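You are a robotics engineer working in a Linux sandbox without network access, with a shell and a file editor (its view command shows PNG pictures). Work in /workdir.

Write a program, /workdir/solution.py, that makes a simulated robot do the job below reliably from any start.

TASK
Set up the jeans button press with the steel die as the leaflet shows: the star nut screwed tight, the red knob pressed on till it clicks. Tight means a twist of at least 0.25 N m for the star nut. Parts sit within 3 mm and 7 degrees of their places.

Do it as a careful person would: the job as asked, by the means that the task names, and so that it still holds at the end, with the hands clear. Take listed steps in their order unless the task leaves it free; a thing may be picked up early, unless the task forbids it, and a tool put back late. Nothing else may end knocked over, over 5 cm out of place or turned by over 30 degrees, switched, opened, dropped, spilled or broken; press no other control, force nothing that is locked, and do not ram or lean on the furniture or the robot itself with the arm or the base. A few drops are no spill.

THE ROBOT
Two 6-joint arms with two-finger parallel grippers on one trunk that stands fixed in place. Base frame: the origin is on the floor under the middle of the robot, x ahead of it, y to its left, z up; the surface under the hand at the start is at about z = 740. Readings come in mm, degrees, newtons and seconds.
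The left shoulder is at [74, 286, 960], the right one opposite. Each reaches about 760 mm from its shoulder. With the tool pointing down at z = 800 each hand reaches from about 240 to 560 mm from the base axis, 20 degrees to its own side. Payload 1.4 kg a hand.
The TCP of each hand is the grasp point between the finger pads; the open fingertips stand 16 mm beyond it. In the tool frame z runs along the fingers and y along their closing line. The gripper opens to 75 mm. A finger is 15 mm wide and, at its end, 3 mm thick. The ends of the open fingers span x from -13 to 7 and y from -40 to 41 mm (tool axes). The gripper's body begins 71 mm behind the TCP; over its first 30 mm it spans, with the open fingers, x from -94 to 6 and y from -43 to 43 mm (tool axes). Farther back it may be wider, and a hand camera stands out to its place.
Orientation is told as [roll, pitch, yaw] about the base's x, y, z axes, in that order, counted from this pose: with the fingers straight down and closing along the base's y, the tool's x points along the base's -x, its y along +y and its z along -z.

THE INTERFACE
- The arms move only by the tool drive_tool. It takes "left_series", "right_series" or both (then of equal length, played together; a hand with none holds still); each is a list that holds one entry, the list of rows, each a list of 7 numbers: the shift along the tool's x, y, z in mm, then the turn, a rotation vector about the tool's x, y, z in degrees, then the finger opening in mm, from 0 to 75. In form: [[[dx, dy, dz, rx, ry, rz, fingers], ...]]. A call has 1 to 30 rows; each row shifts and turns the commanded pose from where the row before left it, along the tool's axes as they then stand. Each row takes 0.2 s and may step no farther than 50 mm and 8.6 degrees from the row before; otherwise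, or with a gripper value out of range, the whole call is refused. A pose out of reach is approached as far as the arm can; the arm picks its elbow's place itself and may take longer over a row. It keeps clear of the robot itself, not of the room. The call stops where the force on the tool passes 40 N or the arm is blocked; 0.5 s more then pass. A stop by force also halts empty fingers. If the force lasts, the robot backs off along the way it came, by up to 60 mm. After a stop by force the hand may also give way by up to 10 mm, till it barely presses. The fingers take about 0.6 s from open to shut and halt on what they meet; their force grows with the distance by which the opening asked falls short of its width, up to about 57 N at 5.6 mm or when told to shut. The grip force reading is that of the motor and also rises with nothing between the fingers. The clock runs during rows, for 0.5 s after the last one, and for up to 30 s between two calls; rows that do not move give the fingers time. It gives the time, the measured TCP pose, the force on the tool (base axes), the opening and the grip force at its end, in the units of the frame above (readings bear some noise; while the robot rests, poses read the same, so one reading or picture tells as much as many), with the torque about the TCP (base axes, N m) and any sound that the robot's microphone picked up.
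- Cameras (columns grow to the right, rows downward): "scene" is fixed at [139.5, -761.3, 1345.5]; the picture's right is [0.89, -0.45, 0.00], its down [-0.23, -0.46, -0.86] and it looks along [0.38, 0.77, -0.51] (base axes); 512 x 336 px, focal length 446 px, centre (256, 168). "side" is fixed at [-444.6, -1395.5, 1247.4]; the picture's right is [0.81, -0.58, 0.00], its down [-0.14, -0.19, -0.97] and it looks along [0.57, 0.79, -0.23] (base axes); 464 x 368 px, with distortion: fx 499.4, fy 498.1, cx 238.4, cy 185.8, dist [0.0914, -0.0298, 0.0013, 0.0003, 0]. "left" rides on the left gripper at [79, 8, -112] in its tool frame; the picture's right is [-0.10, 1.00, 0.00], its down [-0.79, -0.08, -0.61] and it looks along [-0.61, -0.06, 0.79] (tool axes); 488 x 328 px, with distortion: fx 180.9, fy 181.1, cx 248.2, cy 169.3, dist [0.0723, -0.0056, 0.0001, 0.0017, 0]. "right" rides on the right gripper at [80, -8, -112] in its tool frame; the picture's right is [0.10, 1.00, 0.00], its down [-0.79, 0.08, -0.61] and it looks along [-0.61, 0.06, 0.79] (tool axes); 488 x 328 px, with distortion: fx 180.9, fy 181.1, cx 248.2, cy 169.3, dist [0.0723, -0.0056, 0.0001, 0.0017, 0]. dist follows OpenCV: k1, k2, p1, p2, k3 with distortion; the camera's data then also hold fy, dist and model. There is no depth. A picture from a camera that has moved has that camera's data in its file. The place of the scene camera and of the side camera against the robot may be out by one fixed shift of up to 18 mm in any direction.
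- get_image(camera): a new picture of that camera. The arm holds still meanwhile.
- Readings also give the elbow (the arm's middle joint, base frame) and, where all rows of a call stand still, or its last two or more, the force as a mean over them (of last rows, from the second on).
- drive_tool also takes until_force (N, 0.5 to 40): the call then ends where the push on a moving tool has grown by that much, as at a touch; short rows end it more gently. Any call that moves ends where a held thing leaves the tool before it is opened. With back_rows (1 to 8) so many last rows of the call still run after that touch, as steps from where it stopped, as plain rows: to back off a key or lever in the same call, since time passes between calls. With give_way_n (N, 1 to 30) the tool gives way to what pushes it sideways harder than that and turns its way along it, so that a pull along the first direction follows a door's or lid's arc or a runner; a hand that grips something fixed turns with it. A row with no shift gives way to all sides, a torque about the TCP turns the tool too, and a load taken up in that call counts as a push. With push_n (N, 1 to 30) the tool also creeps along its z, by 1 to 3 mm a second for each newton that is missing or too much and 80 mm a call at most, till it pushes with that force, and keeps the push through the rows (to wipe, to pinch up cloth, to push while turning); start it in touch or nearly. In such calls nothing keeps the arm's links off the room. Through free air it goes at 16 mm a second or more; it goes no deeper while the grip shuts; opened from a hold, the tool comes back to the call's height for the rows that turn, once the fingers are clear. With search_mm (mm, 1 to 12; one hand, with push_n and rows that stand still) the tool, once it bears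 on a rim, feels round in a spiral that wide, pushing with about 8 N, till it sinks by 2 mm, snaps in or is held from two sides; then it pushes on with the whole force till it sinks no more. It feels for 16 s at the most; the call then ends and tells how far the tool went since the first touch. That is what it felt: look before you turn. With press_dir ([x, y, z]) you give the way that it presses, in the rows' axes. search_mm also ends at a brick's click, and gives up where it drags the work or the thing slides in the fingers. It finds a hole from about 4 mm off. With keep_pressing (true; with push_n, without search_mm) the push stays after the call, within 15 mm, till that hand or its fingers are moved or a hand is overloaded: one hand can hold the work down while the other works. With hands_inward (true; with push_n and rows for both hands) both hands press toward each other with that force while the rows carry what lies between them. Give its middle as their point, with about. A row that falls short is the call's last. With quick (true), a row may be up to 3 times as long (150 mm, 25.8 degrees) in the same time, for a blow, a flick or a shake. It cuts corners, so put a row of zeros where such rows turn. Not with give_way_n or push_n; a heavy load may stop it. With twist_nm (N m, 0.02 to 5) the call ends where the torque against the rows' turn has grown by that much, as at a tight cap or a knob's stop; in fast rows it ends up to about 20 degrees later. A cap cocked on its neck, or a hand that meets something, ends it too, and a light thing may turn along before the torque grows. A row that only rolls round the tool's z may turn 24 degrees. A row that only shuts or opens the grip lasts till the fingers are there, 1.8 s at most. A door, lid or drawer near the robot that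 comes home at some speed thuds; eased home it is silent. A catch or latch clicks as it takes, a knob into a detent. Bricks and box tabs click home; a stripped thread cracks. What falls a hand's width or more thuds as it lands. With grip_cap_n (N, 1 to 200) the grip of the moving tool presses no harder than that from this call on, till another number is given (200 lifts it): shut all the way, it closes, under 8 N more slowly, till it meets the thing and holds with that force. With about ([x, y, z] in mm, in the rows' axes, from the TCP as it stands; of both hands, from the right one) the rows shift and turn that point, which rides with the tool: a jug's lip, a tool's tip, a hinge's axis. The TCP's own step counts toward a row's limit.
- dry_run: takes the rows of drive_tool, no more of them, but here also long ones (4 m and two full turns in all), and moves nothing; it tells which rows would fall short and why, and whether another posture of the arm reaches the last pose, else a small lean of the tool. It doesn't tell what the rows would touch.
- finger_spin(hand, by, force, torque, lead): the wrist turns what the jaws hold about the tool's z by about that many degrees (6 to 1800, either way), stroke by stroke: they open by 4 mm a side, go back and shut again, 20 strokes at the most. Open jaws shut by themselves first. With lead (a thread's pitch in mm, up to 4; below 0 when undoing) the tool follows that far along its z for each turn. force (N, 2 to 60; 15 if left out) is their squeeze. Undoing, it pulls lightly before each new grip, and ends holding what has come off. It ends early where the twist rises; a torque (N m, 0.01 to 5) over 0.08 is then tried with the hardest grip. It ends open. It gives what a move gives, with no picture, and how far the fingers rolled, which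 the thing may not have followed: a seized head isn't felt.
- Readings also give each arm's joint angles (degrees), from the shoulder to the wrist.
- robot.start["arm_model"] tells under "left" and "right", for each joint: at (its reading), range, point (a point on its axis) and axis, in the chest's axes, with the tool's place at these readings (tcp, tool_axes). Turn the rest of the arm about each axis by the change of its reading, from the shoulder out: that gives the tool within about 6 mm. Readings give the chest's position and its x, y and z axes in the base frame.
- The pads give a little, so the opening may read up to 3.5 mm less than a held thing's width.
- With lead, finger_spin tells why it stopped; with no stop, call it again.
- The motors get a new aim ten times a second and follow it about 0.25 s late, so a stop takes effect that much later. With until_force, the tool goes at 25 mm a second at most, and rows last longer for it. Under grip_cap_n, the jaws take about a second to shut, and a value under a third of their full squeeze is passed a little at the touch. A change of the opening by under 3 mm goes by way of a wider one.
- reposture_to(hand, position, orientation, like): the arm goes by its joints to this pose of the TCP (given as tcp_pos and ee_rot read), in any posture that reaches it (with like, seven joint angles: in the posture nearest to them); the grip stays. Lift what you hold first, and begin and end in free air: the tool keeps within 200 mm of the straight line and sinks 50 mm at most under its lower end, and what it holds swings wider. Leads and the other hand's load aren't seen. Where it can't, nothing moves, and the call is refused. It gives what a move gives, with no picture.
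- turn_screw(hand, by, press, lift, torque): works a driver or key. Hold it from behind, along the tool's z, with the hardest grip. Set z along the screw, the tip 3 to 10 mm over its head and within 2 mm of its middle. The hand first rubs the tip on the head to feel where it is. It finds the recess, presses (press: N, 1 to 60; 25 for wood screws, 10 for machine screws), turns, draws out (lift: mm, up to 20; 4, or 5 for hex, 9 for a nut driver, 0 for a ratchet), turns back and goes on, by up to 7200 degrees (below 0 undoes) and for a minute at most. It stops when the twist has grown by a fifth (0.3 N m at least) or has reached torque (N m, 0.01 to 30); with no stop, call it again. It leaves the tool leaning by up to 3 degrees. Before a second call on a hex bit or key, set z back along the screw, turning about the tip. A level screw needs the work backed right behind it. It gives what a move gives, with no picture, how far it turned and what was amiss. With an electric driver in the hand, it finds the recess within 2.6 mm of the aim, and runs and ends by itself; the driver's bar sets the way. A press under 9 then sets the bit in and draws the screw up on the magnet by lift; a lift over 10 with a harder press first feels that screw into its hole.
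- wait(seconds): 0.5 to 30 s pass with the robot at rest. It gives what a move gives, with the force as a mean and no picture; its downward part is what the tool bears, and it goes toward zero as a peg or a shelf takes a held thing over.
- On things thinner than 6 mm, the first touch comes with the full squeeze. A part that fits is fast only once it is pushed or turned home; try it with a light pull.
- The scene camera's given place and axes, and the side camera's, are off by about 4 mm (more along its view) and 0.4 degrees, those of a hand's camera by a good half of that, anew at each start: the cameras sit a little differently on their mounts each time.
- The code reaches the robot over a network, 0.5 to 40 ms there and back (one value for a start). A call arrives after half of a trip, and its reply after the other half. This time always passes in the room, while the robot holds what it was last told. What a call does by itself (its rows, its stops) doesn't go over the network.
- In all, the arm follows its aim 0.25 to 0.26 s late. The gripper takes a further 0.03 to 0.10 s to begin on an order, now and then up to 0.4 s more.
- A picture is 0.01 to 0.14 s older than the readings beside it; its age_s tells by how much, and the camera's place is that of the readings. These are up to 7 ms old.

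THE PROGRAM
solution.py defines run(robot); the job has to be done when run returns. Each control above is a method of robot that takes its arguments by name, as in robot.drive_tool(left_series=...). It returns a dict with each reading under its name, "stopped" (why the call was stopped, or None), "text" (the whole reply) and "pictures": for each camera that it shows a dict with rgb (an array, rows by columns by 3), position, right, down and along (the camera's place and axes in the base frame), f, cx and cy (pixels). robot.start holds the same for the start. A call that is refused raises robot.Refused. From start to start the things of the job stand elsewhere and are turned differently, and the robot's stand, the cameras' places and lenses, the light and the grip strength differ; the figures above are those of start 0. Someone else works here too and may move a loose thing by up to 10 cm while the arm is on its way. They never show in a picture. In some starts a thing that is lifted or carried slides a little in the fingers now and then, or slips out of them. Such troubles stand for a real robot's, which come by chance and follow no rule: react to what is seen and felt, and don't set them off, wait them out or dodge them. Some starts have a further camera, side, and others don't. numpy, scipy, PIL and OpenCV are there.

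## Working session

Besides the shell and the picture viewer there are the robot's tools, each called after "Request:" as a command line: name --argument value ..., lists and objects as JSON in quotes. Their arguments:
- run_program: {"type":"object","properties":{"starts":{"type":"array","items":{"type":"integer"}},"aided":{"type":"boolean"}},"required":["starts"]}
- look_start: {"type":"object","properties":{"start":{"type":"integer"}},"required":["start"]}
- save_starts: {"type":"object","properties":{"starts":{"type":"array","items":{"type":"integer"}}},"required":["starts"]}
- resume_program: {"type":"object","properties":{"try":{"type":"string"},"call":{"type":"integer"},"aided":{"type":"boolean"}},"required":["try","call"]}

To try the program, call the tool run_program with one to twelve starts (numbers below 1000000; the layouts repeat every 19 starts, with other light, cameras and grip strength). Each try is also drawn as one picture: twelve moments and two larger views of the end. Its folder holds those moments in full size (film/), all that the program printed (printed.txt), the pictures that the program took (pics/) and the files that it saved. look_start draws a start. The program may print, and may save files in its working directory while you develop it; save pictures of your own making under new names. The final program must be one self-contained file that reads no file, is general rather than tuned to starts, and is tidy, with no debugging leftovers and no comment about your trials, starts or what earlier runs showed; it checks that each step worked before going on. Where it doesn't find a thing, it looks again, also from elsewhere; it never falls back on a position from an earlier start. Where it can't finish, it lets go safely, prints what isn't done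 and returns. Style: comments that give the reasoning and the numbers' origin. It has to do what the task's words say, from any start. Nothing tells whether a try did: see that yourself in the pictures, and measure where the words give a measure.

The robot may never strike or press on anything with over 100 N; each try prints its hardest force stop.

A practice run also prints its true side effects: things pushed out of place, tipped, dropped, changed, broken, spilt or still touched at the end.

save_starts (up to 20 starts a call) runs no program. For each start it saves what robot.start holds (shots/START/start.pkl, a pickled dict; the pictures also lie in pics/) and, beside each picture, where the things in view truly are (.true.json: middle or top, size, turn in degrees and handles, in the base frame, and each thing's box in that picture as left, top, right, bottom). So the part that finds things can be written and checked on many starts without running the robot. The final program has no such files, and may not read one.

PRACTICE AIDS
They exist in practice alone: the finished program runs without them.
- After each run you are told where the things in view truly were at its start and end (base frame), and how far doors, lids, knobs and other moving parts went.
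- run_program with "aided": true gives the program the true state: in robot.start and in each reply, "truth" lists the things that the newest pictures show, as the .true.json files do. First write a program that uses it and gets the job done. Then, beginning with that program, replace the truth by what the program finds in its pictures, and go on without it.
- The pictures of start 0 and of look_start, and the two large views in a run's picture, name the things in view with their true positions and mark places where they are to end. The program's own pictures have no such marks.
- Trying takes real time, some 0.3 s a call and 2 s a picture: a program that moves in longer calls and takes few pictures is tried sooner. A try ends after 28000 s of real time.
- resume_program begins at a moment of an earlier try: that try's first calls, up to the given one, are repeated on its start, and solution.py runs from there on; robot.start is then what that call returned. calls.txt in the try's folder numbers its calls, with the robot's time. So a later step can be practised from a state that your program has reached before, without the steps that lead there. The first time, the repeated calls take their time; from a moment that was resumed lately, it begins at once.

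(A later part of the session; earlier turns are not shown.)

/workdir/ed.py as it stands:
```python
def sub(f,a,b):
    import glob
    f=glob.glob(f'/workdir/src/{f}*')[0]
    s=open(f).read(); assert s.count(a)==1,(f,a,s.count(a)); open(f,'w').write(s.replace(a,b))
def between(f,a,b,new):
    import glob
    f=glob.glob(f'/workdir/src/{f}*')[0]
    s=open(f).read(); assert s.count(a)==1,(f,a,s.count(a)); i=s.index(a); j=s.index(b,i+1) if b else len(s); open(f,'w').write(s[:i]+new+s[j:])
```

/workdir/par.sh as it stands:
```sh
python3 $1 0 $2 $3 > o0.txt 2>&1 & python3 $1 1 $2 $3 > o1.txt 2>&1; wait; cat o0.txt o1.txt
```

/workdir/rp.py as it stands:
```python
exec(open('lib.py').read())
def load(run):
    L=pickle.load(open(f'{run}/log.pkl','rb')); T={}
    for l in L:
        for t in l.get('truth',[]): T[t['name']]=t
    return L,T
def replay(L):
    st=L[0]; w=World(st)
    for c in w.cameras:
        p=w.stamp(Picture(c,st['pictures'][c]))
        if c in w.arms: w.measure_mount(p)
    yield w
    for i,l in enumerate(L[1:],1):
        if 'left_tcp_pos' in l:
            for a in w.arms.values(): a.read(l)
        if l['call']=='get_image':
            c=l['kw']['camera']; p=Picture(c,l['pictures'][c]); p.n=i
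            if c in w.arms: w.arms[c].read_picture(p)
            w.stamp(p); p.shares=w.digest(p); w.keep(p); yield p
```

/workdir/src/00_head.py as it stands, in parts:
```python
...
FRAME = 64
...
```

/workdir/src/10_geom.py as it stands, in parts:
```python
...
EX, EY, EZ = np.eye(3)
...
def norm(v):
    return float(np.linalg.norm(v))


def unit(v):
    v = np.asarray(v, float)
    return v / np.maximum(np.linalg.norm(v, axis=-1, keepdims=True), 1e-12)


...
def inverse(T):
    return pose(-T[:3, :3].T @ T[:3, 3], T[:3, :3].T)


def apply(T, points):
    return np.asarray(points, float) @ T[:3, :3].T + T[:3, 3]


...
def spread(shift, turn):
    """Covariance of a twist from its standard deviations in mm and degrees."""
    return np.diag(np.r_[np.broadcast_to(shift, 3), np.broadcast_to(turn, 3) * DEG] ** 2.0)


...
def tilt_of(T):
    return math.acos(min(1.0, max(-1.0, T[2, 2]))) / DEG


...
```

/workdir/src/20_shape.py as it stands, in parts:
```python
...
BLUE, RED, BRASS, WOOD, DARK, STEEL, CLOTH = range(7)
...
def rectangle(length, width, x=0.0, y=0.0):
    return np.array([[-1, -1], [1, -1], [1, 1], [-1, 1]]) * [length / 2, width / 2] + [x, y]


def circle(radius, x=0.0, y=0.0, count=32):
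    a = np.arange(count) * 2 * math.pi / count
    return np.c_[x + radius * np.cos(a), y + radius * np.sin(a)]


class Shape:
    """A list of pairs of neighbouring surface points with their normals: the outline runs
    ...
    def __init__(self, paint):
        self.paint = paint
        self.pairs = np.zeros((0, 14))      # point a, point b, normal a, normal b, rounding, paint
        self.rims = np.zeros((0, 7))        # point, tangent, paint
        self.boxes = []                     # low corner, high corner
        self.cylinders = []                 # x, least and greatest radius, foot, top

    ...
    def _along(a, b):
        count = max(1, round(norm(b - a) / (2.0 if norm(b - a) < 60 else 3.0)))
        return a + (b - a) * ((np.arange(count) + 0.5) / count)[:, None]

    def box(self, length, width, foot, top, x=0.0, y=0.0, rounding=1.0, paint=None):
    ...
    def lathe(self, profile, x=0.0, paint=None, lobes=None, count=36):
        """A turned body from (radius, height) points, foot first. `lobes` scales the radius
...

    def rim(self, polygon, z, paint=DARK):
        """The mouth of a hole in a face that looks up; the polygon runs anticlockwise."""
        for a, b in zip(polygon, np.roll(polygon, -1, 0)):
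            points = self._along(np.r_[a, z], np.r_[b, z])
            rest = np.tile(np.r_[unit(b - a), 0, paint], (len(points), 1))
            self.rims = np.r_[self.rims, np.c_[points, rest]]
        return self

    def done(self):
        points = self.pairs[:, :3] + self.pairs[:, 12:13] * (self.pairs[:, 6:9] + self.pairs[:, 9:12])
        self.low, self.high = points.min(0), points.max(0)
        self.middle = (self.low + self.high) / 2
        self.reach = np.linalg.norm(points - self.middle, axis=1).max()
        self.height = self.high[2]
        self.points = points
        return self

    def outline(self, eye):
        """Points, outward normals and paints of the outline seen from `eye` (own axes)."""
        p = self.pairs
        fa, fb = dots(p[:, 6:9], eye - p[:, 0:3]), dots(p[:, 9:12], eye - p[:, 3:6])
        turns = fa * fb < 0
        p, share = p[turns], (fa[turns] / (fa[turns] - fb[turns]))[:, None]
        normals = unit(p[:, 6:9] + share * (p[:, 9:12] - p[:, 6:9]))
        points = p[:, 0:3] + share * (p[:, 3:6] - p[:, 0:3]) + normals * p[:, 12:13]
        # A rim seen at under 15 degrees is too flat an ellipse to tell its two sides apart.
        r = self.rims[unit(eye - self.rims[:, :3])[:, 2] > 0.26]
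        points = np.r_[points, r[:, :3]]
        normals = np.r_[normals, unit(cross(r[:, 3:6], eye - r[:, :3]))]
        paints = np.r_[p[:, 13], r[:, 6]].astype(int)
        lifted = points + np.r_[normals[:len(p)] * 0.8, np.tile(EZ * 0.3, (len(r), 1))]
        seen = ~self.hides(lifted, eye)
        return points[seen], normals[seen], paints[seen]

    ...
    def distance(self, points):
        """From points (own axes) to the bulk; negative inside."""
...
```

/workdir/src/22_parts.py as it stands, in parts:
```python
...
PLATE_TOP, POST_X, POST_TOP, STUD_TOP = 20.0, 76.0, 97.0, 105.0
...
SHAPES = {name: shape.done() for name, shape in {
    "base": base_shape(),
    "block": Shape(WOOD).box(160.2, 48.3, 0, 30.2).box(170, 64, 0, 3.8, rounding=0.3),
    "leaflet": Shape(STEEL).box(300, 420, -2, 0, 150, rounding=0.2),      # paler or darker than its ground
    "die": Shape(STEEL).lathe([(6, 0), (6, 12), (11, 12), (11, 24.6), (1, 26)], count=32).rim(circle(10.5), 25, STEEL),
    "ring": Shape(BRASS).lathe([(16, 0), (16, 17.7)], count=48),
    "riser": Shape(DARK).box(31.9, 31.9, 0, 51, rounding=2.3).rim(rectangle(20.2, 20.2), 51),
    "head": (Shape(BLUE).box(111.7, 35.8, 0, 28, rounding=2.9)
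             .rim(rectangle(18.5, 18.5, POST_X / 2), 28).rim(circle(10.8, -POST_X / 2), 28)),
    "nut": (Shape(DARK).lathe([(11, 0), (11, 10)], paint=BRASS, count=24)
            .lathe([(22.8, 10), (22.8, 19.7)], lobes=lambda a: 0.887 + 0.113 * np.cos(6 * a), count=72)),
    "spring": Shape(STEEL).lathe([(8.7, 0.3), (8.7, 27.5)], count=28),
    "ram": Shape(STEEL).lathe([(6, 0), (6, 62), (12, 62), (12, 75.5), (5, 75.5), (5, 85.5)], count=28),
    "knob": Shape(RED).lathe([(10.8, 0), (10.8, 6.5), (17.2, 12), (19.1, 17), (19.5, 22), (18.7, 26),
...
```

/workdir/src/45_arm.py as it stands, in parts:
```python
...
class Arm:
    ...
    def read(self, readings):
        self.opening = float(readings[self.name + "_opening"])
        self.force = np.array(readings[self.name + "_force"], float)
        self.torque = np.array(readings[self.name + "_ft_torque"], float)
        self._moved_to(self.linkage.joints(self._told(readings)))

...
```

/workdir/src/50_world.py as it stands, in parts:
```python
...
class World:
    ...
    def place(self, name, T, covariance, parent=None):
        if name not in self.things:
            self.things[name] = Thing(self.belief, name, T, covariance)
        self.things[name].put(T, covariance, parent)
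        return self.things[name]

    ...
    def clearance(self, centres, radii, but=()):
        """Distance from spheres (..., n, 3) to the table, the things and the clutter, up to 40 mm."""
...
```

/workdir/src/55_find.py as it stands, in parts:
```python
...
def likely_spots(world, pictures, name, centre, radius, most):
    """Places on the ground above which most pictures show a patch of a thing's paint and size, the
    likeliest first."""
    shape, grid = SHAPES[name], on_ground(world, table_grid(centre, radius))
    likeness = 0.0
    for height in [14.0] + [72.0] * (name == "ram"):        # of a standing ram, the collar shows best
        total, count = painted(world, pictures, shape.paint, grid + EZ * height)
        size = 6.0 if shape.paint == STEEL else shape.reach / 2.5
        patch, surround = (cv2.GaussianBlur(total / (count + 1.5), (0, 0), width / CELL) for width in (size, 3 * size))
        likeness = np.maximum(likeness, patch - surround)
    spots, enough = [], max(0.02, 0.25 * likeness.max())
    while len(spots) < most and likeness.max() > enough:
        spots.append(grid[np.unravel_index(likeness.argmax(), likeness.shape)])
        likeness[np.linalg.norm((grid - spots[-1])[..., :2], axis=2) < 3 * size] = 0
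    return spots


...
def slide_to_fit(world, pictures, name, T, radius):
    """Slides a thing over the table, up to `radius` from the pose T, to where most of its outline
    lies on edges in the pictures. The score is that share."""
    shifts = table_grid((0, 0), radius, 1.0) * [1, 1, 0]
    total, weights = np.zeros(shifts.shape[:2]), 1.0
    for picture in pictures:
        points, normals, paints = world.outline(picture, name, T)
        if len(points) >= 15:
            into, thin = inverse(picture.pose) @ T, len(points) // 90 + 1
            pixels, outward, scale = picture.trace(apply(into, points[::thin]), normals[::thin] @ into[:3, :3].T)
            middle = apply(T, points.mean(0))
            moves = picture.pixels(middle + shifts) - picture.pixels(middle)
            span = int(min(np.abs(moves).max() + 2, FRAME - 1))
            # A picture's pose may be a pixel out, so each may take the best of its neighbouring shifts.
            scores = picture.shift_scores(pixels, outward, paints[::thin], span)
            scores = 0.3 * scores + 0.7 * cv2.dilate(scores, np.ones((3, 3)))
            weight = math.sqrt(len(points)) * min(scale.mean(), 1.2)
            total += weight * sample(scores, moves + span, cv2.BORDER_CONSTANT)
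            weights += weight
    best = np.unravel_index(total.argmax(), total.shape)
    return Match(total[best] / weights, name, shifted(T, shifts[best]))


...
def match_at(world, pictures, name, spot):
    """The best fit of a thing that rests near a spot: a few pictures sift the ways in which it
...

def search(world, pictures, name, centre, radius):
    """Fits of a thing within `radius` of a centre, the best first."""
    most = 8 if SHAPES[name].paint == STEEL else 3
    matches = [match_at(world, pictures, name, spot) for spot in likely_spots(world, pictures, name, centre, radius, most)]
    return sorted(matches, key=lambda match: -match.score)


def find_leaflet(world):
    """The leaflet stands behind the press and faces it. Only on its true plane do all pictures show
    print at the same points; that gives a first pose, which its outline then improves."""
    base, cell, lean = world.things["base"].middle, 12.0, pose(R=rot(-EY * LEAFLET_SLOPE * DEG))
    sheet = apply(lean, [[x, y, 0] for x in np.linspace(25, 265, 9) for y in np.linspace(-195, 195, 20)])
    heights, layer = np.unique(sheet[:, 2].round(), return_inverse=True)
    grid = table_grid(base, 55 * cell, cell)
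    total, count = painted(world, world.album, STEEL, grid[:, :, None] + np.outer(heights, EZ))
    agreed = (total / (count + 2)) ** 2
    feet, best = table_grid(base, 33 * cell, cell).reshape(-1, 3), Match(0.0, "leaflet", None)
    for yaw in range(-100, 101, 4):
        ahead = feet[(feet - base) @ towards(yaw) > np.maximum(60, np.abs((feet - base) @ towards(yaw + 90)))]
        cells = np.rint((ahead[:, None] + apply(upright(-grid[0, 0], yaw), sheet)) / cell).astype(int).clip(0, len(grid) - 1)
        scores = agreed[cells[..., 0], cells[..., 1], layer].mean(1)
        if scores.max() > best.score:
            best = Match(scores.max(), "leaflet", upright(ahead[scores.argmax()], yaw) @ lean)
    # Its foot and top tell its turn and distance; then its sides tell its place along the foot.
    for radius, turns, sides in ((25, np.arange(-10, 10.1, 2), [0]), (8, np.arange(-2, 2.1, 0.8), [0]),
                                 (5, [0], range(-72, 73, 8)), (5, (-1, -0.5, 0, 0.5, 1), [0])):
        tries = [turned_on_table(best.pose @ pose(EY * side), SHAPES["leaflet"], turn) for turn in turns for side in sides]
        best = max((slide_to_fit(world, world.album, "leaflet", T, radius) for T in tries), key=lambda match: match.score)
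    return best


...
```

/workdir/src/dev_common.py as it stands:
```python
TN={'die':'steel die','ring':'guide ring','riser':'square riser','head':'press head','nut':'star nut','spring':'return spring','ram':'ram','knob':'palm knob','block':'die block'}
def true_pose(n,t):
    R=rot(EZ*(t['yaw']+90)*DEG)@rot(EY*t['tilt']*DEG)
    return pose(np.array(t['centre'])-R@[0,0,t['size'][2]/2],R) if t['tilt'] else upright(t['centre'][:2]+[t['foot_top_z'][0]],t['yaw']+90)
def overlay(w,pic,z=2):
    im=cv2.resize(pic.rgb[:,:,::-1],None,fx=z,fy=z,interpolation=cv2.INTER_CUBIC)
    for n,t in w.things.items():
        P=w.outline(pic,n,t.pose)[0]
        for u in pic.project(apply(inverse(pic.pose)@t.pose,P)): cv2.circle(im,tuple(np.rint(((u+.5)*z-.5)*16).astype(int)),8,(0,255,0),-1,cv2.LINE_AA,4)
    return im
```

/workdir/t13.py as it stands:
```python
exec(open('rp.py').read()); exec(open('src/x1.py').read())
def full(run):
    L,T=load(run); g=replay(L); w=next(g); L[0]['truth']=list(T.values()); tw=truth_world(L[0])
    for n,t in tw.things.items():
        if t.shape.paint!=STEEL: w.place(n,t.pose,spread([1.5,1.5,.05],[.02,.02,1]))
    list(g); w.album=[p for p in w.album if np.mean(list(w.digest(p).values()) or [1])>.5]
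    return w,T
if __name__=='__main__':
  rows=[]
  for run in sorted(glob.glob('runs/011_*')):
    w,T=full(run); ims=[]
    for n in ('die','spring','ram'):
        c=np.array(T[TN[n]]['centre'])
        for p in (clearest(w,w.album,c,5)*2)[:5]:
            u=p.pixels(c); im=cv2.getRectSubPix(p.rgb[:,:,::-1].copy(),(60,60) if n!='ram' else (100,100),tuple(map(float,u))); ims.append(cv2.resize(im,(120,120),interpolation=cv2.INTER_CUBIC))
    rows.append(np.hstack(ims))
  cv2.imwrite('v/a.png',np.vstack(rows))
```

View /workdir/v/a.png

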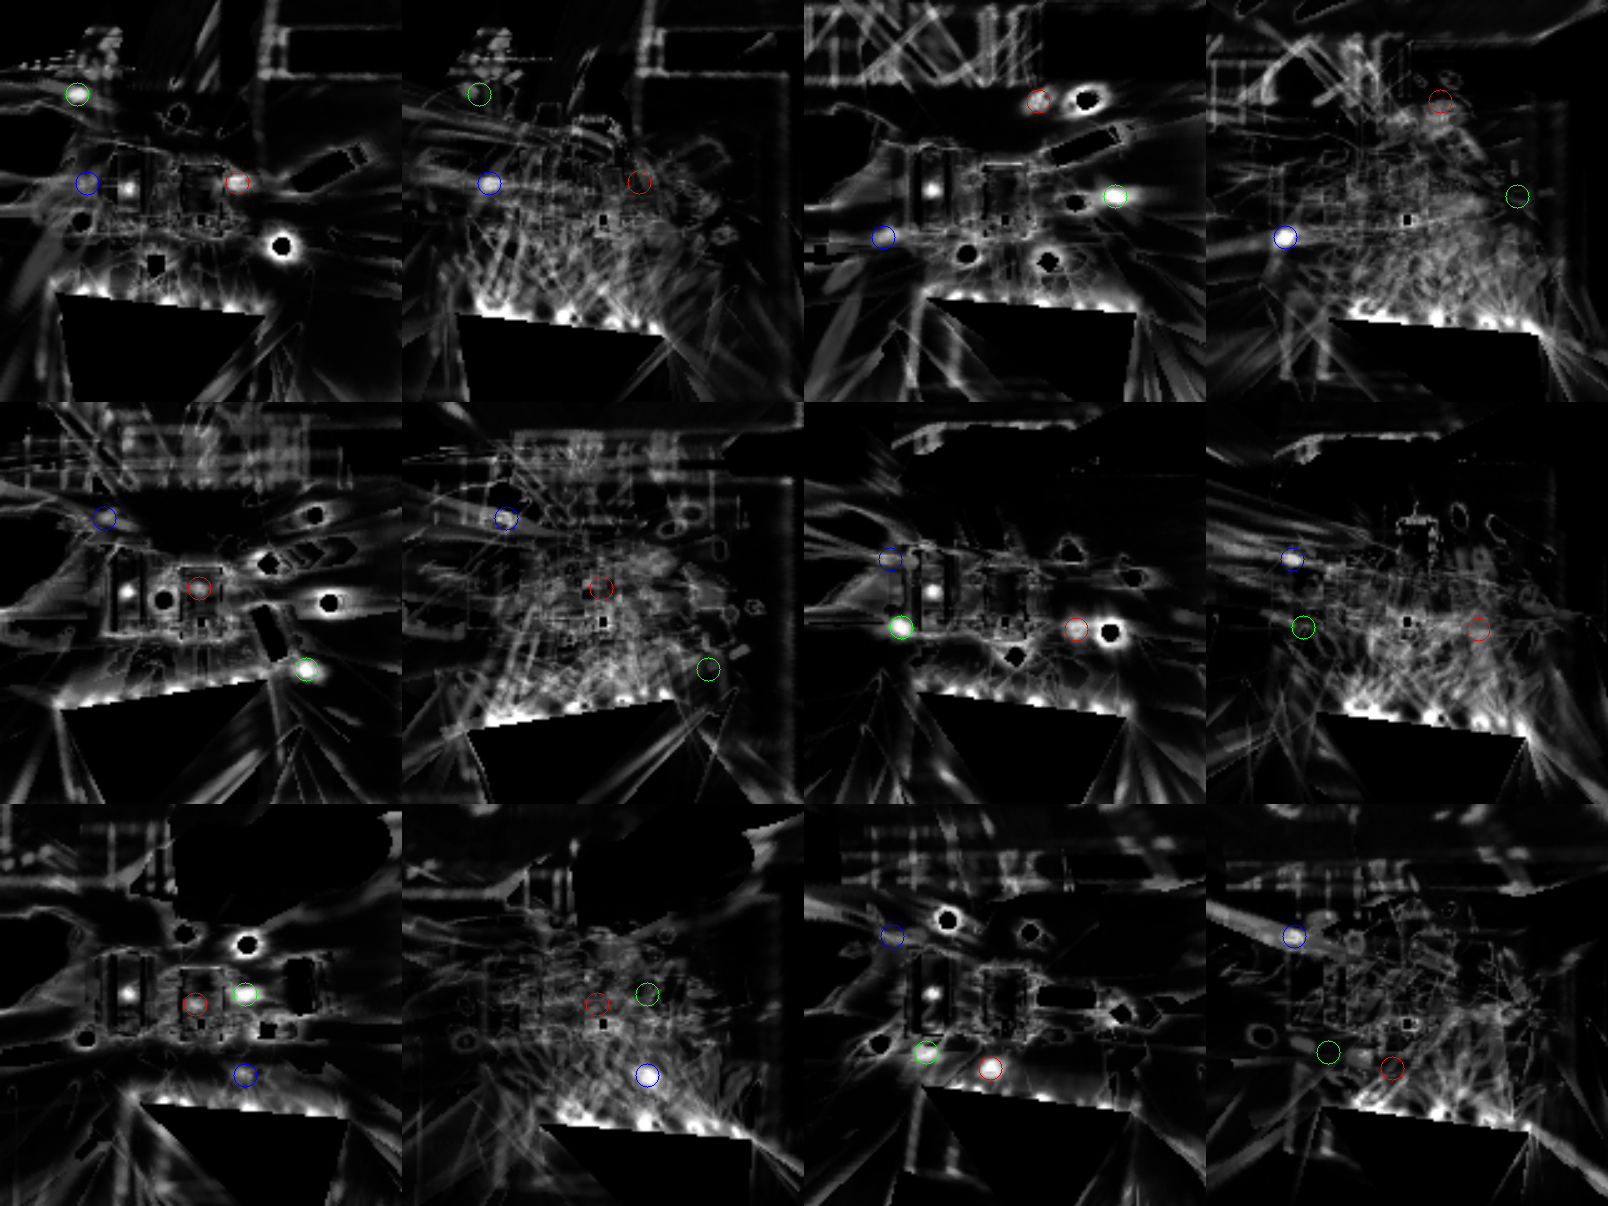

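```bash
cd /workdir; python3 - <<'E'
from ed import *
sub('20_','self.rims = np.zeros((0, 7))        # point, tangent, paint','self.rims = np.zeros((0, 8))        # point, tangent, paint, z of its face\'s normal')
between('20_','    def rim(self','    def done','''    def rim(self, polygon, z, paint=DARK, faces=1):
        """An edge within a level face that looks up (1) or down (-1), as round the mouth of a hole.
        The polygon runs anticlockwise."""
        for a, b in zip(polygon, np.roll(polygon, -1, 0)):
            points = self._along(np.r_[a, z], np.r_[b, z])
            rest = np.tile(np.r_[faces * unit(b - a), 0, paint, faces], (len(points), 1))
            self.rims = np.r_[self.rims, np.c_[points, rest]]
        return self

''')
sub('20_','[:, 2] > 0.26]','[:, 2] * self.rims[:, 7] > 0.26]')
sub('20_','np.tile(EZ * 0.3, (len(r), 1))','r[:, 7:] * EZ * 0.3')
sub('22_','''Shape(WOOD).box(160.2, 48.3, 0, 30.2).box(170, 64, 0, 3.8, rounding=0.3),''','''(Shape(WOOD).box(160.2, 48.3, 0, 30.2).box(170, 64, 0, 3.8, rounding=0.3)
              .lathe([(11, 29), (11, 44)], paint=DARK, count=24)),        # with the eyelet die in it''')
sub('22_','''Shape(STEEL).lathe([(6, 0), (6, 12), (11, 12), (11, 24.6), (1, 26)], count=32).rim(circle(10.5), 25, STEEL),''','''(Shape(STEEL).lathe([(6, 0), (6, 12), (11, 12), (11, 24.6), (1, 26)], count=32)
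            .rim(circle(10.5), 25, STEEL).rim(circle(10.8), 12, STEEL, -1).rim(circle(5.8, count=18), 0, STEEL, -1)),''')
sub('22_','''.rim(circle(10.8, -POST_X / 2), 28)),''','''.rim(circle(10.8, -POST_X / 2), 28)
             .rim(rectangle(18.5, 18.5, POST_X / 2), 0, faces=-1).rim(circle(7, -POST_X / 2, count=20), 0, faces=-1)),''')
sub('22_','''Shape(DARK).box(31.9, 31.9, 0, 51, rounding=2.3).rim(rectangle(20.2, 20.2), 51),''','''(Shape(DARK).box(31.9, 31.9, 0, 51, rounding=2.3)
              .rim(rectangle(20.2, 20.2), 51).rim(rectangle(20.2, 20.2), 0, faces=-1)),''')
sub('22_','''Shape(STEEL).lathe([(6, 0), (6, 62), (12, 62), (12, 75.5), (5, 75.5), (5, 85.5)], count=28),''','''(Shape(STEEL).lathe([(6, 0), (6, 62), (12, 62), (12, 75.5), (5, 75.5), (5, 85.5)], count=28)
            .rim(circle(11.7), 75.5, STEEL)),''')
sub('55_','''        likeness = np.maximum(likeness, patch - surround)
''','''        free = world.clearance(grid + EZ * height, 0.0) > 8
        likeness = np.maximum(likeness, (patch - surround) * free)
''')
sub('22_','box(300, 420, -2, 0, 150, rounding=0.2)','box(300, 420, -2, 0, 150, rounding=0.2)')
sub('55_','''            scores = 0.3 * scores + 0.7 * cv2.dilate(scores, np.ones((3, 3)))
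''','''            scores = (1-VA) * scores + VA * cv2.dilate(scores, np.ones((3, 3))) - VB * cv2.GaussianBlur(scores, (0, 0), 2.5)
''')
sub('55_','.max() + 2, FRAME','.max() + 4, FRAME')
E
cat > t16.py <<'E'
__name__='x'; exec(open('t13.py').read())
W0=ways_to_lie; res={}
for run in sorted(glob.glob('runs/011_*'))[int(sys.argv[1])::2]:
    w,T=full(run); A=w.album; P,w.clutter=pickle.load(open(run+'/leaf.pkl','rb')); w.place('leaflet',P,spread(1,1)); first=A[:-6] if len(A)>14 else A[:7]
    C={n:np.array(T[TN[n]]['centre']) for n in ('die','spring','ram')}; spots={}; o=[]
    for n in C:
        S=likely_spots(w,first,n,w.things['base'].middle,400,30); e=[norm((s-C[n])[:2]) for s in S]; spots[n]=S[np.argmin(e)]; o.append(f'{n} rank {np.argmin(e)} e{min(e):.0f}')
        if n!='spring':
            for k,s in enumerate([s for s in S if min(norm((s-c)[:2]) for c in C.values())>25][:2]): spots[f'f{n}{k}']=s
    print(run[-2:],*o)
    for VA,VB in ((.7,0),(.3,0),(.3,.8),(0,.8)):
      for where,s in spots.items():
        for n in C:
          if where[0]=='f' and (n=='ram')!=(where[1]=='r'): continue
          for cls in {round(x[2,2]) for x in W0(n)}:
            ways_to_lie=lambda name:[x for x in W0(name) if round(x[2,2])==cls][::2 if n=='ram' else 1]
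            res[run[-2:],VA,VB,where,n,cls]=match_at(w,A,n,s).score
pickle.dump(res,open(f'res{sys.argv[1]}.pkl','wb'))
E
cat > t17.py <<'E'
import pickle,numpy as np
R={**pickle.load(open('res0.pkl','rb')),**pickle.load(open('res1.pkl','rb'))}
runs=sorted({k[0] for k in R}); np.set_printoptions(linewidth=200)
for V in sorted({k[1:3] for k in R}):
    print(V)
    for n in ('ram','spring','die'):
        rows=[]
        for r in runs:
            c={'28':-1,'31':0}.get(r,1) if n=='die' else 1; S={k[3:]:v for k,v in R.items() if k[0]==r and k[1:3]==V}
            t=S[n,n,c]; rows.append([t,t-max(v for k,v in S.items() if k[:2]==(n,n) and k[2]!=c),t-max(v for k,v in S.items() if k[1]==n and k[0]!=n and k[0][0]!='f'),t-max([v for k,v in S.items() if k[1]==n and k[0][0]=='f']+[0]),t-max(v for k,v in S.items() if k[0]==n and k[1]!=n)])
        for lab,col in zip(('true','-rest','-elsewhere','-false','-othername'),(np.array(rows).T*100).round().astype(int)): print(f'  {n:6s} {lab:11s}',col) if lab!='-othername' else 0
E
time sh par.sh t16.py; python3 t17.py
```

```text
19 die rank 6 e7 spring rank 3 e2 ram rank 8 e7
21 die rank 5 e4 spring rank 2 e3 ram rank 12 e3
23 die rank 4 e9 spring rank 0 e4 ram rank 4 e1
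28 die rank 3 e4 spring rank 4 e2 ram rank 10 e2
30 die rank 10 e2 spring rank 1 e2 ram rank 10 e6
34 die rank 26 e8 spring rank 4 e4 ram rank 9 e3
20 die rank 4 e7 spring rank 6 e10 ram rank 4 e3
22 die rank 3 e5 spring rank 0 e0 ram rank 7 e1
25 die rank 12 e5 spring rank 0 e1 ram rank 8 e3
29 die rank 13 e1 spring rank 0 e2 ram rank 19 e3
31 die rank 1 e6 spring rank 3 e8 ram rank 10 e6
35 die rank 6 e7 spring rank 4 e5 ram rank 7 e4
(0, 0.8)
  ram    true        [27 35 28 33 30 38 36 39 34 32 34 34]
  ram    -rest       [11 17 13 15 13 17 17 18 15 16 15 24]
  ram    -elsewhere  [14 21 17 21 18 28 23 29 22 20 22 22]
  ram    -false      [13  5  6 13 30 38 21 23 34 17 19 19]
  spring true        [30 38 21 30 25 28 34 37 22 41 35 31]
  spring -rest       [ 7 24  8 13 10 15 20 23 10 27 22 17]
  spring -elsewhere  [ 9 22  0 10  0  8 13 21  5 20 13  6]
  spring -false      [13  9 -8  5  3  0 14  3  4  0 16 12]
  die    true        [29 26 26 26 27 30 32 29 28 24 27 31]
  die    -rest       [12 11 11 12 13 16 19 16 16 12 11 14]
  die    -elsewhere  [12  6 10 11 13 15 18  9 13  5  8 15]
  die    -false      [14  7  8  8 10 13 17 13 13 -6  5 15]
(0.3, 0)
  ram    true        [55 65 56 61 57 69 64 69 63 59 61 64]
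  ram    -rest       [15 25 18 21 19 24 22 25 22 23 21 22]
  ram    -elsewhere  [18 29 17 22 30 43 23 38 26 17 25 30]
  ram    -false      [11 10  6 18 57 69 18 24 63 13 16 19]
  spring true        [61 72 52 62 53 57 67 69 51 76 65 63]
  spring -rest       [ 7 30 14 20 15 21 28 28 17 37 28 23]
  spring -elsewhere  [10 28  5 15 -1 10 19 29 10 25 17  8]
  spring -false      [15 20  6  8  6 -4 20 18  5  1 19 15]
  die    true        [59 54 54 53 54 56 64 55 54 52 54 58]
  die    -rest       [14 13 15 14 14 19 24 20 20 16 13 15]
  die    -elsewhere  [14  8 11 13 15 16 21  7 12  5 11 18]
  die    -false      [21 15 13  9 15 15 25 17 13 -9 15 18]
(0.3, 0.8)
  ram    true        [28 35 29 33 30 39 36 39 34 32 34 34]
  ram    -rest       [11 16 13 14 12 17 16 18 15 15 15 15]
  ram    -elsewhere  [14 20 15 21 18 27 22 29 22 21 19 22]
  ram    -false      [13  6  6 15 30 39 21 23 34 17 18 19]
  spring true        [31 38 23 31 26 29 34 37 22 41 35 32]
  spring -rest       [ 6 23  9 13 11 15 20 21 10 24 21 17]
  spring -elsewhere  [ 8 21  2 11  0  7 13 20  5 20 13  6]
  spring -false      [12 10 -6  5  4  0 14  3  4  1 16 12]
  die    true        [29 27 28 26 27 30 33 29 29 24 27 31]
  die    -rest       [11 10 12 11 11 15 18 15 15 12 10 13]
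  die    -elsewhere  [12  6 11 10 12 14 17 10 12  4  8 13]
  die    -false      [13  7  9  8  9 11 17 11 10 -7  4 13]
(0.7, 0)
  ram    true        [57 65 56 62 58 70 65 69 63 60 62 64]
  ram    -rest       [16 24 18 20 18 24 21 25 22 22 19 21]
  ram    -elsewhere  [18 28 17 21 29 43 22 38 21 15 21 29]
  ram    -false      [12  6  7 16 58 70 18 17 63 12 14 18]
  spring true        [61 73 55 65 56 58 68 69 52 76 65 64]
  spring -rest       [ 6 29 16 21 16 20 27 26 17 35 26 23]
  spring -elsewhere  [10 27  7 15  2 10 19 29 10 23 15  8]
  spring -false      [ 14  20   5  11   2 -12  21  12   6   0  17  11]
  die    true        [59 55 55 56 55 57 64 55 54 52 54 58]
  die    -rest       [15 13 13 16 14 18 22 19 18 14 13 14]
  die    -elsewhere  [13  8 10 13 14 15 19  6 11  4 10 16]
  die    -false      [19 14 12  9 14 14 25 16 10 -2  9 16]
real	3m48.111s
user	7m0.816s
sys	0m9.333s
```

```bash
cd /workdir; python3 - <<'E'
from ed import *
sub('55_','''(1-VA) * scores + VA * cv2.dilate(scores, np.ones((3, 3))) - VB * cv2.GaussianBlur(scores, (0, 0), 2.5)''','''0.6 * scores + 0.4 * cv2.dilate(scores, np.ones((3, 3)))''')
sub('55_','.max() + 4, FRAME','.max() + 2, FRAME')
sub('55_','''        free = world.clearance(grid + EZ * height, 0.0) > 8
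''','''        free = world.clearance(grid + EZ * height, 0.0) > 8
        if "leaflet" in world.things:       # its print is mottled too
            free &= apply(inverse(world.things["leaflet"].pose), grid + EZ * height)[..., 2] > 20
''')
between('55_','def search(','def find_leaflet','''def search(world, pictures, name, centre, radius):
    """Fits of a thing within `radius` of a centre, the best first. None lies within another thing."""
    most = 14 if SHAPES[name].paint == STEEL else 3
    matches = [match_at(world, pictures, name, spot) for spot in likely_spots(world, pictures, name, centre, radius, most)]
    matches = [match for match in matches if world.clearance(apply(match.pose, SHAPES[name].points), 0.0).min() > -4]
    return sorted(matches, key=lambda match: -match.score)


''')
E
cat > t16.py <<'E'
__name__='x'; exec(open('t13.py').read())
for run in sorted(glob.glob('runs/011_*'))[int(sys.argv[1])::2]:
    w,T=full(run); A=w.album; P,w.clutter=pickle.load(open(run+'/leaf.pkl','rb')); w.place('leaflet',P,spread(1,1)); first=A[:-6] if len(A)>14 else A[:7]
    t0=time.time(); o=[]
    for n in ('ram','spring','die'):
        c=np.array(T[TN[n]]['centre']); M=search(w,first,n,w.things['base'].middle,400); mid=[apply(m.pose,SHAPES[n].middle) for m in M]
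        S=likely_spots(w,first,n,w.things['base'].middle,400,30); e=[norm((s-c)[:2]) for s in S]
        good=[m for m,x in zip(M,mid) if norm(x-c)<7]; bad=[(m,x) for m,x in zip(M,mid) if norm(x-c)>=7]
        s=f"{n} #{np.argmin(e)} {good[0].score if good else 0:.2f} t{tilt_of(good[0].pose) if good else -1:.0f}"
        if bad:
            m,x=bad[0]; near=min([(t.shape.distance(apply(inverse(t.pose),x[None]))[0],k) for k,t in w.things.items()]+[(norm(x-T[TN[k]]['centre']),'T'+k) for k in ('ram','spring','die')])
            s+=f" bad {m.score:.2f} t{tilt_of(m.pose):.0f} {near[1]}{near[0]:.0f}"
        o.append(s); w.place(n,good[0].pose if good else true_pose(n,T[TN[n]]),spread(1,1))
    print(run[-2:],' | '.join(o),round(time.time()-t0))
E
time sh par.sh t16.py
```

```text
19 ram #1 0.55 t0 bad 0.56 t84 head270 | spring #0 0.64 t0 bad 0.52 t0 Tdie2 | die #0 0.58 t0 bad 0.59 t90 head273 25
21 ram #4 0.56 t0 bad 0.51 t84 ring199 | spring #0 0.53 t0 bad 0.59 t0 ring243 | die #0 0.55 t0 bad 0.47 t0 ring241 19
23 ram #1 0.56 t0 bad 0.59 t84 ring143 | spring #0 0.55 t0 bad 0.57 t0 Tdie1 | die #0 0.58 t0 bad 0.48 t90 block158 25
28 ram #2 0.64 t0 bad 0.47 t84 knob48 | spring #1 0.66 t0 bad 0.56 t90 block210 | die #0 0.66 t180 bad 0.52 t90 block199 23
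30 ram #1 0.61 t0 bad 0.58 t84 knob123 | spring #0 0.59 t0 bad 0.60 t90 knob106 | die #3 0.56 t0 bad 0.63 t90 knob97 20
34 ram #2 0.61 t0 bad 0.35 t84 nut17 | spring #0 0.73 t0 bad 0.68 t90 head134 | die #13 0.54 t0 bad 0.61 t90 head130 17
20 ram #0 0.65 t0 bad 0.54 t180 Tspring141 | spring #2 0.69 t0 bad 0.54 t90 nut134 | die #0 0.54 t0 bad 0.46 t0 spring-8 20
22 ram #1 0.62 t0 bad 0.58 t84 knob148 | spring #0 0.66 t0 bad 0.60 t0 knob184 | die #0 0.60 t0 bad 0.48 t90 nut256 17
25 ram #1 0.72 t0 bad 0.52 t84 block189 | spring #0 0.58 t0 bad 0.61 t90 knob-2 | die #4 0.57 t0 bad 0.58 t90 knob-1 23
29 ram #5 0.70 t0 bad 0.57 t84 block179 | spring #26 0.00 t-1 bad 0.57 t90 block202 | die #5 0.53 t0 bad 0.46 t90 block225 22
31 ram #4 0.57 t0 bad 0.50 t84 leaflet3 | spring #2 0.78 t0 bad 0.51 t90 Tdie7 | die #0 0.50 t90 bad 0.38 t90 ram185 18
35 ram #0 0.67 t0 bad 0.46 t84 knob77 | spring #0 0.76 t0 bad 0.61 t0 Tdie2 | die #1 0.60 t0 bad 0.40 t90 base3 24
real	2m23.460s
user	4m31.647s
sys	0m6.941s
```

```bash
cd /workdir; sed -n '/===== spring/,$p' runs/010_start8/notes.txt | grep -v look | cut -c1-190 | tail -62; grep -n -A12 '===== nut' runs/010_start8/notes.txt | grep -v look | cut -c1-170 | tail -4; grep -E 'strokes|pull|\] nut' runs/010_start8/notes.txt | cut -c1-150 | head -8
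```

```text
[397] ===== spring
[397] plan spring 0.28
[405] grasp miss [ 1.21  0.18 -0.56] right 15 [ 46.92  30.11 117.48  18.34  89.14   3.83]
[409] watch 260.0 [ 0.64 -0.64 -0.42] 3.23
[411] slid [0.45 0.48 0.34] [ 0.25  0.01 -0.03  0.01 -0.12 -0.  ] [464.   -18.35 877.55] 0.62 ([465.0, -18.0, 878.0], -89.0, 0, [864.0, 893.0], 0)
[414] slid [0.44 0.48 0.45] [-0.07  0.    0.01  0.01 -0.12 -0.  ] [465.12 -21.15 865.94] 0.1 ([466.0, -21.0, 867.0], -90.0, 0, [852.0, 881.0], 0)
[419] down [ 0.76 -0.09 -9.93  0.18 -0.08 -0.05] 1.5
[420] down [ 0.87  0.43 -8.05  0.27 -0.04 -0.02] 2.62
[421] down [ 0.51 -0.16 -5.85  0.14 -0.01 -0.04] 3.43
[422] down [ 0.37  0.13 -2.76  0.23  0.04 -0.01] 3.34
[423] down [-0.43 -0.32 -1.    0.08  0.28  0.07] 4.58
[424] down [ 0.22 -0.95 -1.12 -0.18  0.35 -0.25] 7.7
[425] down [-0.18 -0.79 -0.64 -0.14  0.48 -0.2 ] 10.22
[426] pressed [ 0.13 -0.6  -0.13 -0.07  0.38 -0.9 ] [2.6 2.7 5.1]
[429] slid [0.67 0.62 0.6 ] [ 0.03  0.    0.05  0.   -0.03 -0.  ] [464.42 -19.33 846.01] 0.93 ([465.0, -19.0, 847.0], -89.0, 1, [833.0, 861.0], 0)
[434] left [-0.16 -1.33 -0.48 -0.26  1.29 -1.98] ([465.0, -19.0, 847.0], -88.0, 0, [833.0, 861.0], 0)
[434] ===== ram
[434] plan ram 0.79
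[445] grasp miss [ 0.23 -1.36 -0.32] right 25 [  8.58  19.68 122.61  13.59  86.66  -4.76]
[449] watch 260.0 [ 0.45 -0.78 -0.42] 3.19
[451] slid [0.74 0.74 0.73] [-0.07 -0.05  0.02  0.11 -0.27 -0.05] [463.05 -22.01 924.61] 0.28 ([463.0, -22.0, 925.0], 120.0, 1, [881.0, 968.0], 0)
[454] slid [0.74 0.75 0.73] [ 0.13 -0.03 -0.02  0.06 -0.06 -0.03] [463.52 -20.15 913.79] 0.11 ([464.0, -20.0, 913.0], 119.0, 1, [870.0, 956.0], 0)
[458] down [ -1.04   0.11 -62.12   0.05   0.02   0.02] 0.01
[459] down [ -0.35   0.66 -57.89   0.11  -0.06   0.05] 0
[460] down [ -1.03   0.29 -57.09   0.06   0.02   0.12] 2.2
[461] down [  0.04   0.47 -52.07   0.11  -0.06  -0.  ] 0.18
[462] down [ -0.36   0.16 -41.89  -0.04   0.2   -0.01] 2.0
[463] down [ -0.34  -0.24 -32.4   -0.08   0.28  -0.01] 4.5
[464] down [ -0.22  -0.6  -22.52  -0.19   0.46  -0.01] 6.62
[465] down [ -0.5   -0.78 -11.23  -0.24   0.54  -0.01] 7.33
[466] down [-0.73 -1.32 -1.13 -0.36  0.58 -0.09] 8.47
[467] down [-0.78 -1.38 -0.93 -0.36  0.58 -0.14] 11.26
[468] pressed [-0.28 -0.56 -0.22 -0.13  0.57 -0.78] [1.6 1.2 5. ]
[471] slid [0.42 0.46 0.43] [-0.02  0.   -0.02  0.    0.06 -0.  ] [464.92 -19.25 839.64] 1.16 ([465.0, -19.0, 840.0], 121.0, 1, [797.0, 883.0], 0)
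[476] left [-1.48 -0.65 -1.41 -0.03  0.9  -2.44] ([465.0, -19.0, 840.0], 122.0, 0, [797.0, 883.0], 0)
[476] ===== knob
[476] plan knob 2.29
[485] EXC Lost('the knob is no longer in its place')
[490] REFIND knob {'name': 'palm knob', 'centre': [476.0, -92.0, 756.0], 'size': [39.0, 39.0, 33.0], 'yaw': 170.0, 'tilt': 0, 'foot_top_z': [740.0, 773.0], 'n': 490}
[490] plan knob 2.27
[502] grasp miss [ 0.16 -0.74  0.73] right 35 [ 18.98  45.05  94.96  22.03  58.01 -56.76]
[507] watch 260.0 [ 0.45 -0.78 -0.42] 3.14
[509] slid [0.57 0.58 0.55] [ 0.69  0.05 -0.25 -0.06 -0.13  0.06] [463.4  -21.83 921.64] 0.38 ([464.0, -22.0, 922.0], 121.0, 0, [905.0, 938.0], 0)
[512] slid [0.53 0.55 0.51] [-0.01  0.11 -0.1  -0.26  0.19  0.18] [464.95 -19.32 909.49] 0.33 ([466.0, -19.0, 910.0], 120.0, 0, [893.0, 927.0], 0)
[519] down [  0.16  -0.03 -10.74   0.09   0.06   0.11] 1.61
[520] down [ 0.5  -0.23 -8.37 -0.03  0.1  -0.03] 2.24
[521] down [ 0.14  0.33 -6.3  -0.08  0.18  0.05] 3.17
[522] down [-0.14  0.23 -3.71 -0.08  0.18  0.1 ] 3.58
[523] down [-0.34 -0.03 -2.09 -0.02  0.09 -0.25] 4.96
[524] down [-1.02 -0.45 -2.32 -0.12  0.26 -0.25] 8.19
[525]   TEXT heard: snap
[525] down [-0.42  0.04 -1.03 -0.12  0.26 -0.25] 9.9
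[526] down [-0.37  0.07 -1.26 -0.3   0.39 -0.31] 13.13
[527] pressed [ 0.54  0.43 -0.35 -0.16  0.34 -0.76] [2.5 1.8 4.9]
[530] slid [0.43 0.54 0.49] [ 0.71  0.62 -0.89 -1.51  3.14  0.93] [463.78 -19.52 889.67] 2.81 ([465.0, -19.0, 890.0], 121.0, 1, [873.0, 906.0], 0)
[536] left [ 1.33 -0.01 -1.88  0.28 -3.66 -2.62] ([465.0, -20.0, 890.0], 122.0, 0, [873.0, 906.0], 0)
[536] cpu 20 calls 536
132-[211] grasp miss [0.27 0.67 0.05] right 35 [ 22.79  16.82 151.87 -21.89  95.67   9.59]
133-[216] watch 260.0 [ 0.88 -0.23 -0.42] 3.23
134-[218] slid [0.43 0.44 0.35] [-0.51  0.    0.82  0.01 -0.44 -0.03] [542.84 -20.33 880.41] 0.62 ([542.0, -21.0, 882.0], 120.0, 0, [872.0, 893.0], 0)
137-[221] slid [0.47 0.51 0.35] [-0.27 -0.   -0.21 -0.03 -0.26 -0.02] [541.83 -20.55 868.  ] 0.4 ([542.0, -21.0, 869.0], 121.0, 0, [859.0, 880.0], 0)
[235] strokes 89.96 45 120.0
[237] pull 2.43 [-1.1  0.  -4.4]
[241] nut -89.78 6.63 [ 0.06  0.39 -7.4 ] ([541.0, -20.0, 856.0], 33.0, 0, [845.0, 866.0], 0)
[252] nut -209.16 6.13 [-0.3   0.31 -6.8 ] ([541.0, -20.0, 855.0], -88.0, 0, [845.0, 866.0], 0)
[261] nut -328.92 5.63 [-0.4   0.86 -6.53] ([541.0, -20.0, 855.0], 152.0, 0, [844.0, 865.0], 0)
[272] nut -448.31 5.13 [-0.22  0.64 -5.72] ([541.0, -20.0, 854.0], 32.0, 0, [844.0, 865.0], 0)
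[282] nut -567.87 4.63 [-0.36  0.74 -5.59] ([541.0, -20.0, 854.0], -88.0, 0, [843.0, 864.0], 0)
[291] nut -693.96 4.11 [-0.2   0.08 -4.83] ([541.0, -20.0, 853.0], 146.0, 0, [843.0, 864.0], 0)
```

```bash
cd /workdir; ls; ls src; wc -l src/*; cat build.py; ls runs | tail -20
```

```text
build.py
c2.txt
cal.py
cal1.pkl
cal2.pkl
cal2.py
cal3.pkl
cal3.py
cal4.py
cal5.pkl
cal5.py
cal6.py
camfit.py
e.py
ed.py
lg.py
lib.py
m1.py
mont.py
o0.txt
o1.txt
ov.py
par.sh
pics
pv.py
res0.pkl
res1.pkl
rp.py
runs
shots
solution.py
src
start0
t1.py
t10.py
t11.py
t12.py
t13.py
t14.py
t15.py
t16.py
t17.py
t2.py
t3.py
t4.py
t5.py
t6.py
t7.py
t8.py
t9.py
tr.py
v
00_head.py
05_errors.py
10_geom.py
20_shape.py
22_parts.py
24_handling.py
25_camera.py
30_kin.py
40_state.py
45_arm.py
50_world.py
55_find.py
60_plan.py
70_motion.py
75_scout.py
80_ops.py
90_run.py
dev_common.py
dev_run.py
e1.py
e2.py
e3.py
e4.py
kin0.py
x1.py
x2.py
x3.py
    16 src/00_head.py
     8 src/05_errors.py
   129 src/10_geom.py
   147 src/20_shape.py
    40 src/22_parts.py
    62 src/24_handling.py
   139 src/25_camera.py
    75 src/30_kin.py
    76 src/40_state.py
   178 src/45_arm.py
   233 src/50_world.py
   167 src/55_find.py
   209 src/60_plan.py
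   114 src/70_motion.py
    54 src/75_scout.py
   275 src/80_ops.py
     2 src/90_run.py
    10 src/dev_common.py
    33 src/dev_run.py
    22 src/e1.py
    31 src/e2.py
    15 src/e3.py
    30 src/e4.py
    57 src/kin0.py
    40 src/x1.py
    15 src/x2.py
     6 src/x3.py
  2183 total
import glob,sys,re
src=''.join(open(f).read() for f in sorted(glob.glob('/workdir/src/[0-9]*.py')))
if 'final' in sys.argv:
    src=''.join(l for l in src.splitlines(True) if not l.rstrip().endswith('#dev')).rstrip()+'\n'
else:
    src+=open('/workdir/src/dev_common.py').read()
    for f in sys.argv[1:]: src+=open(f'/workdir/src/{f}.py').read()
    src+=open('/workdir/src/dev_run.py').read()
open('/workdir/solution.py','w').write(src); compile(src,'solution.py','exec'); print(len(src.splitlines()),'lines')
import dis,builtins
code=compile(src,'solution.py','exec'); G={}; exec(code,G)
def walk(c):
    for i in dis.get_instructions(c):
        if i.opname=='LOAD_GLOBAL' and i.argval not in G and not hasattr(builtins,i.argval): print('UNDEFINED',i.argval,c.co_name)
    for k in c.co_consts:
        if hasattr(k,'co_code'): walk(k)
walk(code)
008_start1
008_start14
008_start8
009_start1
009_start8
010_start1
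010_start8
011_start19
011_start20
011_start21
011_start22
011_start23
011_start25
011_start28
011_start29
011_start30
011_start31
011_start34
011_start35
012_start31
```

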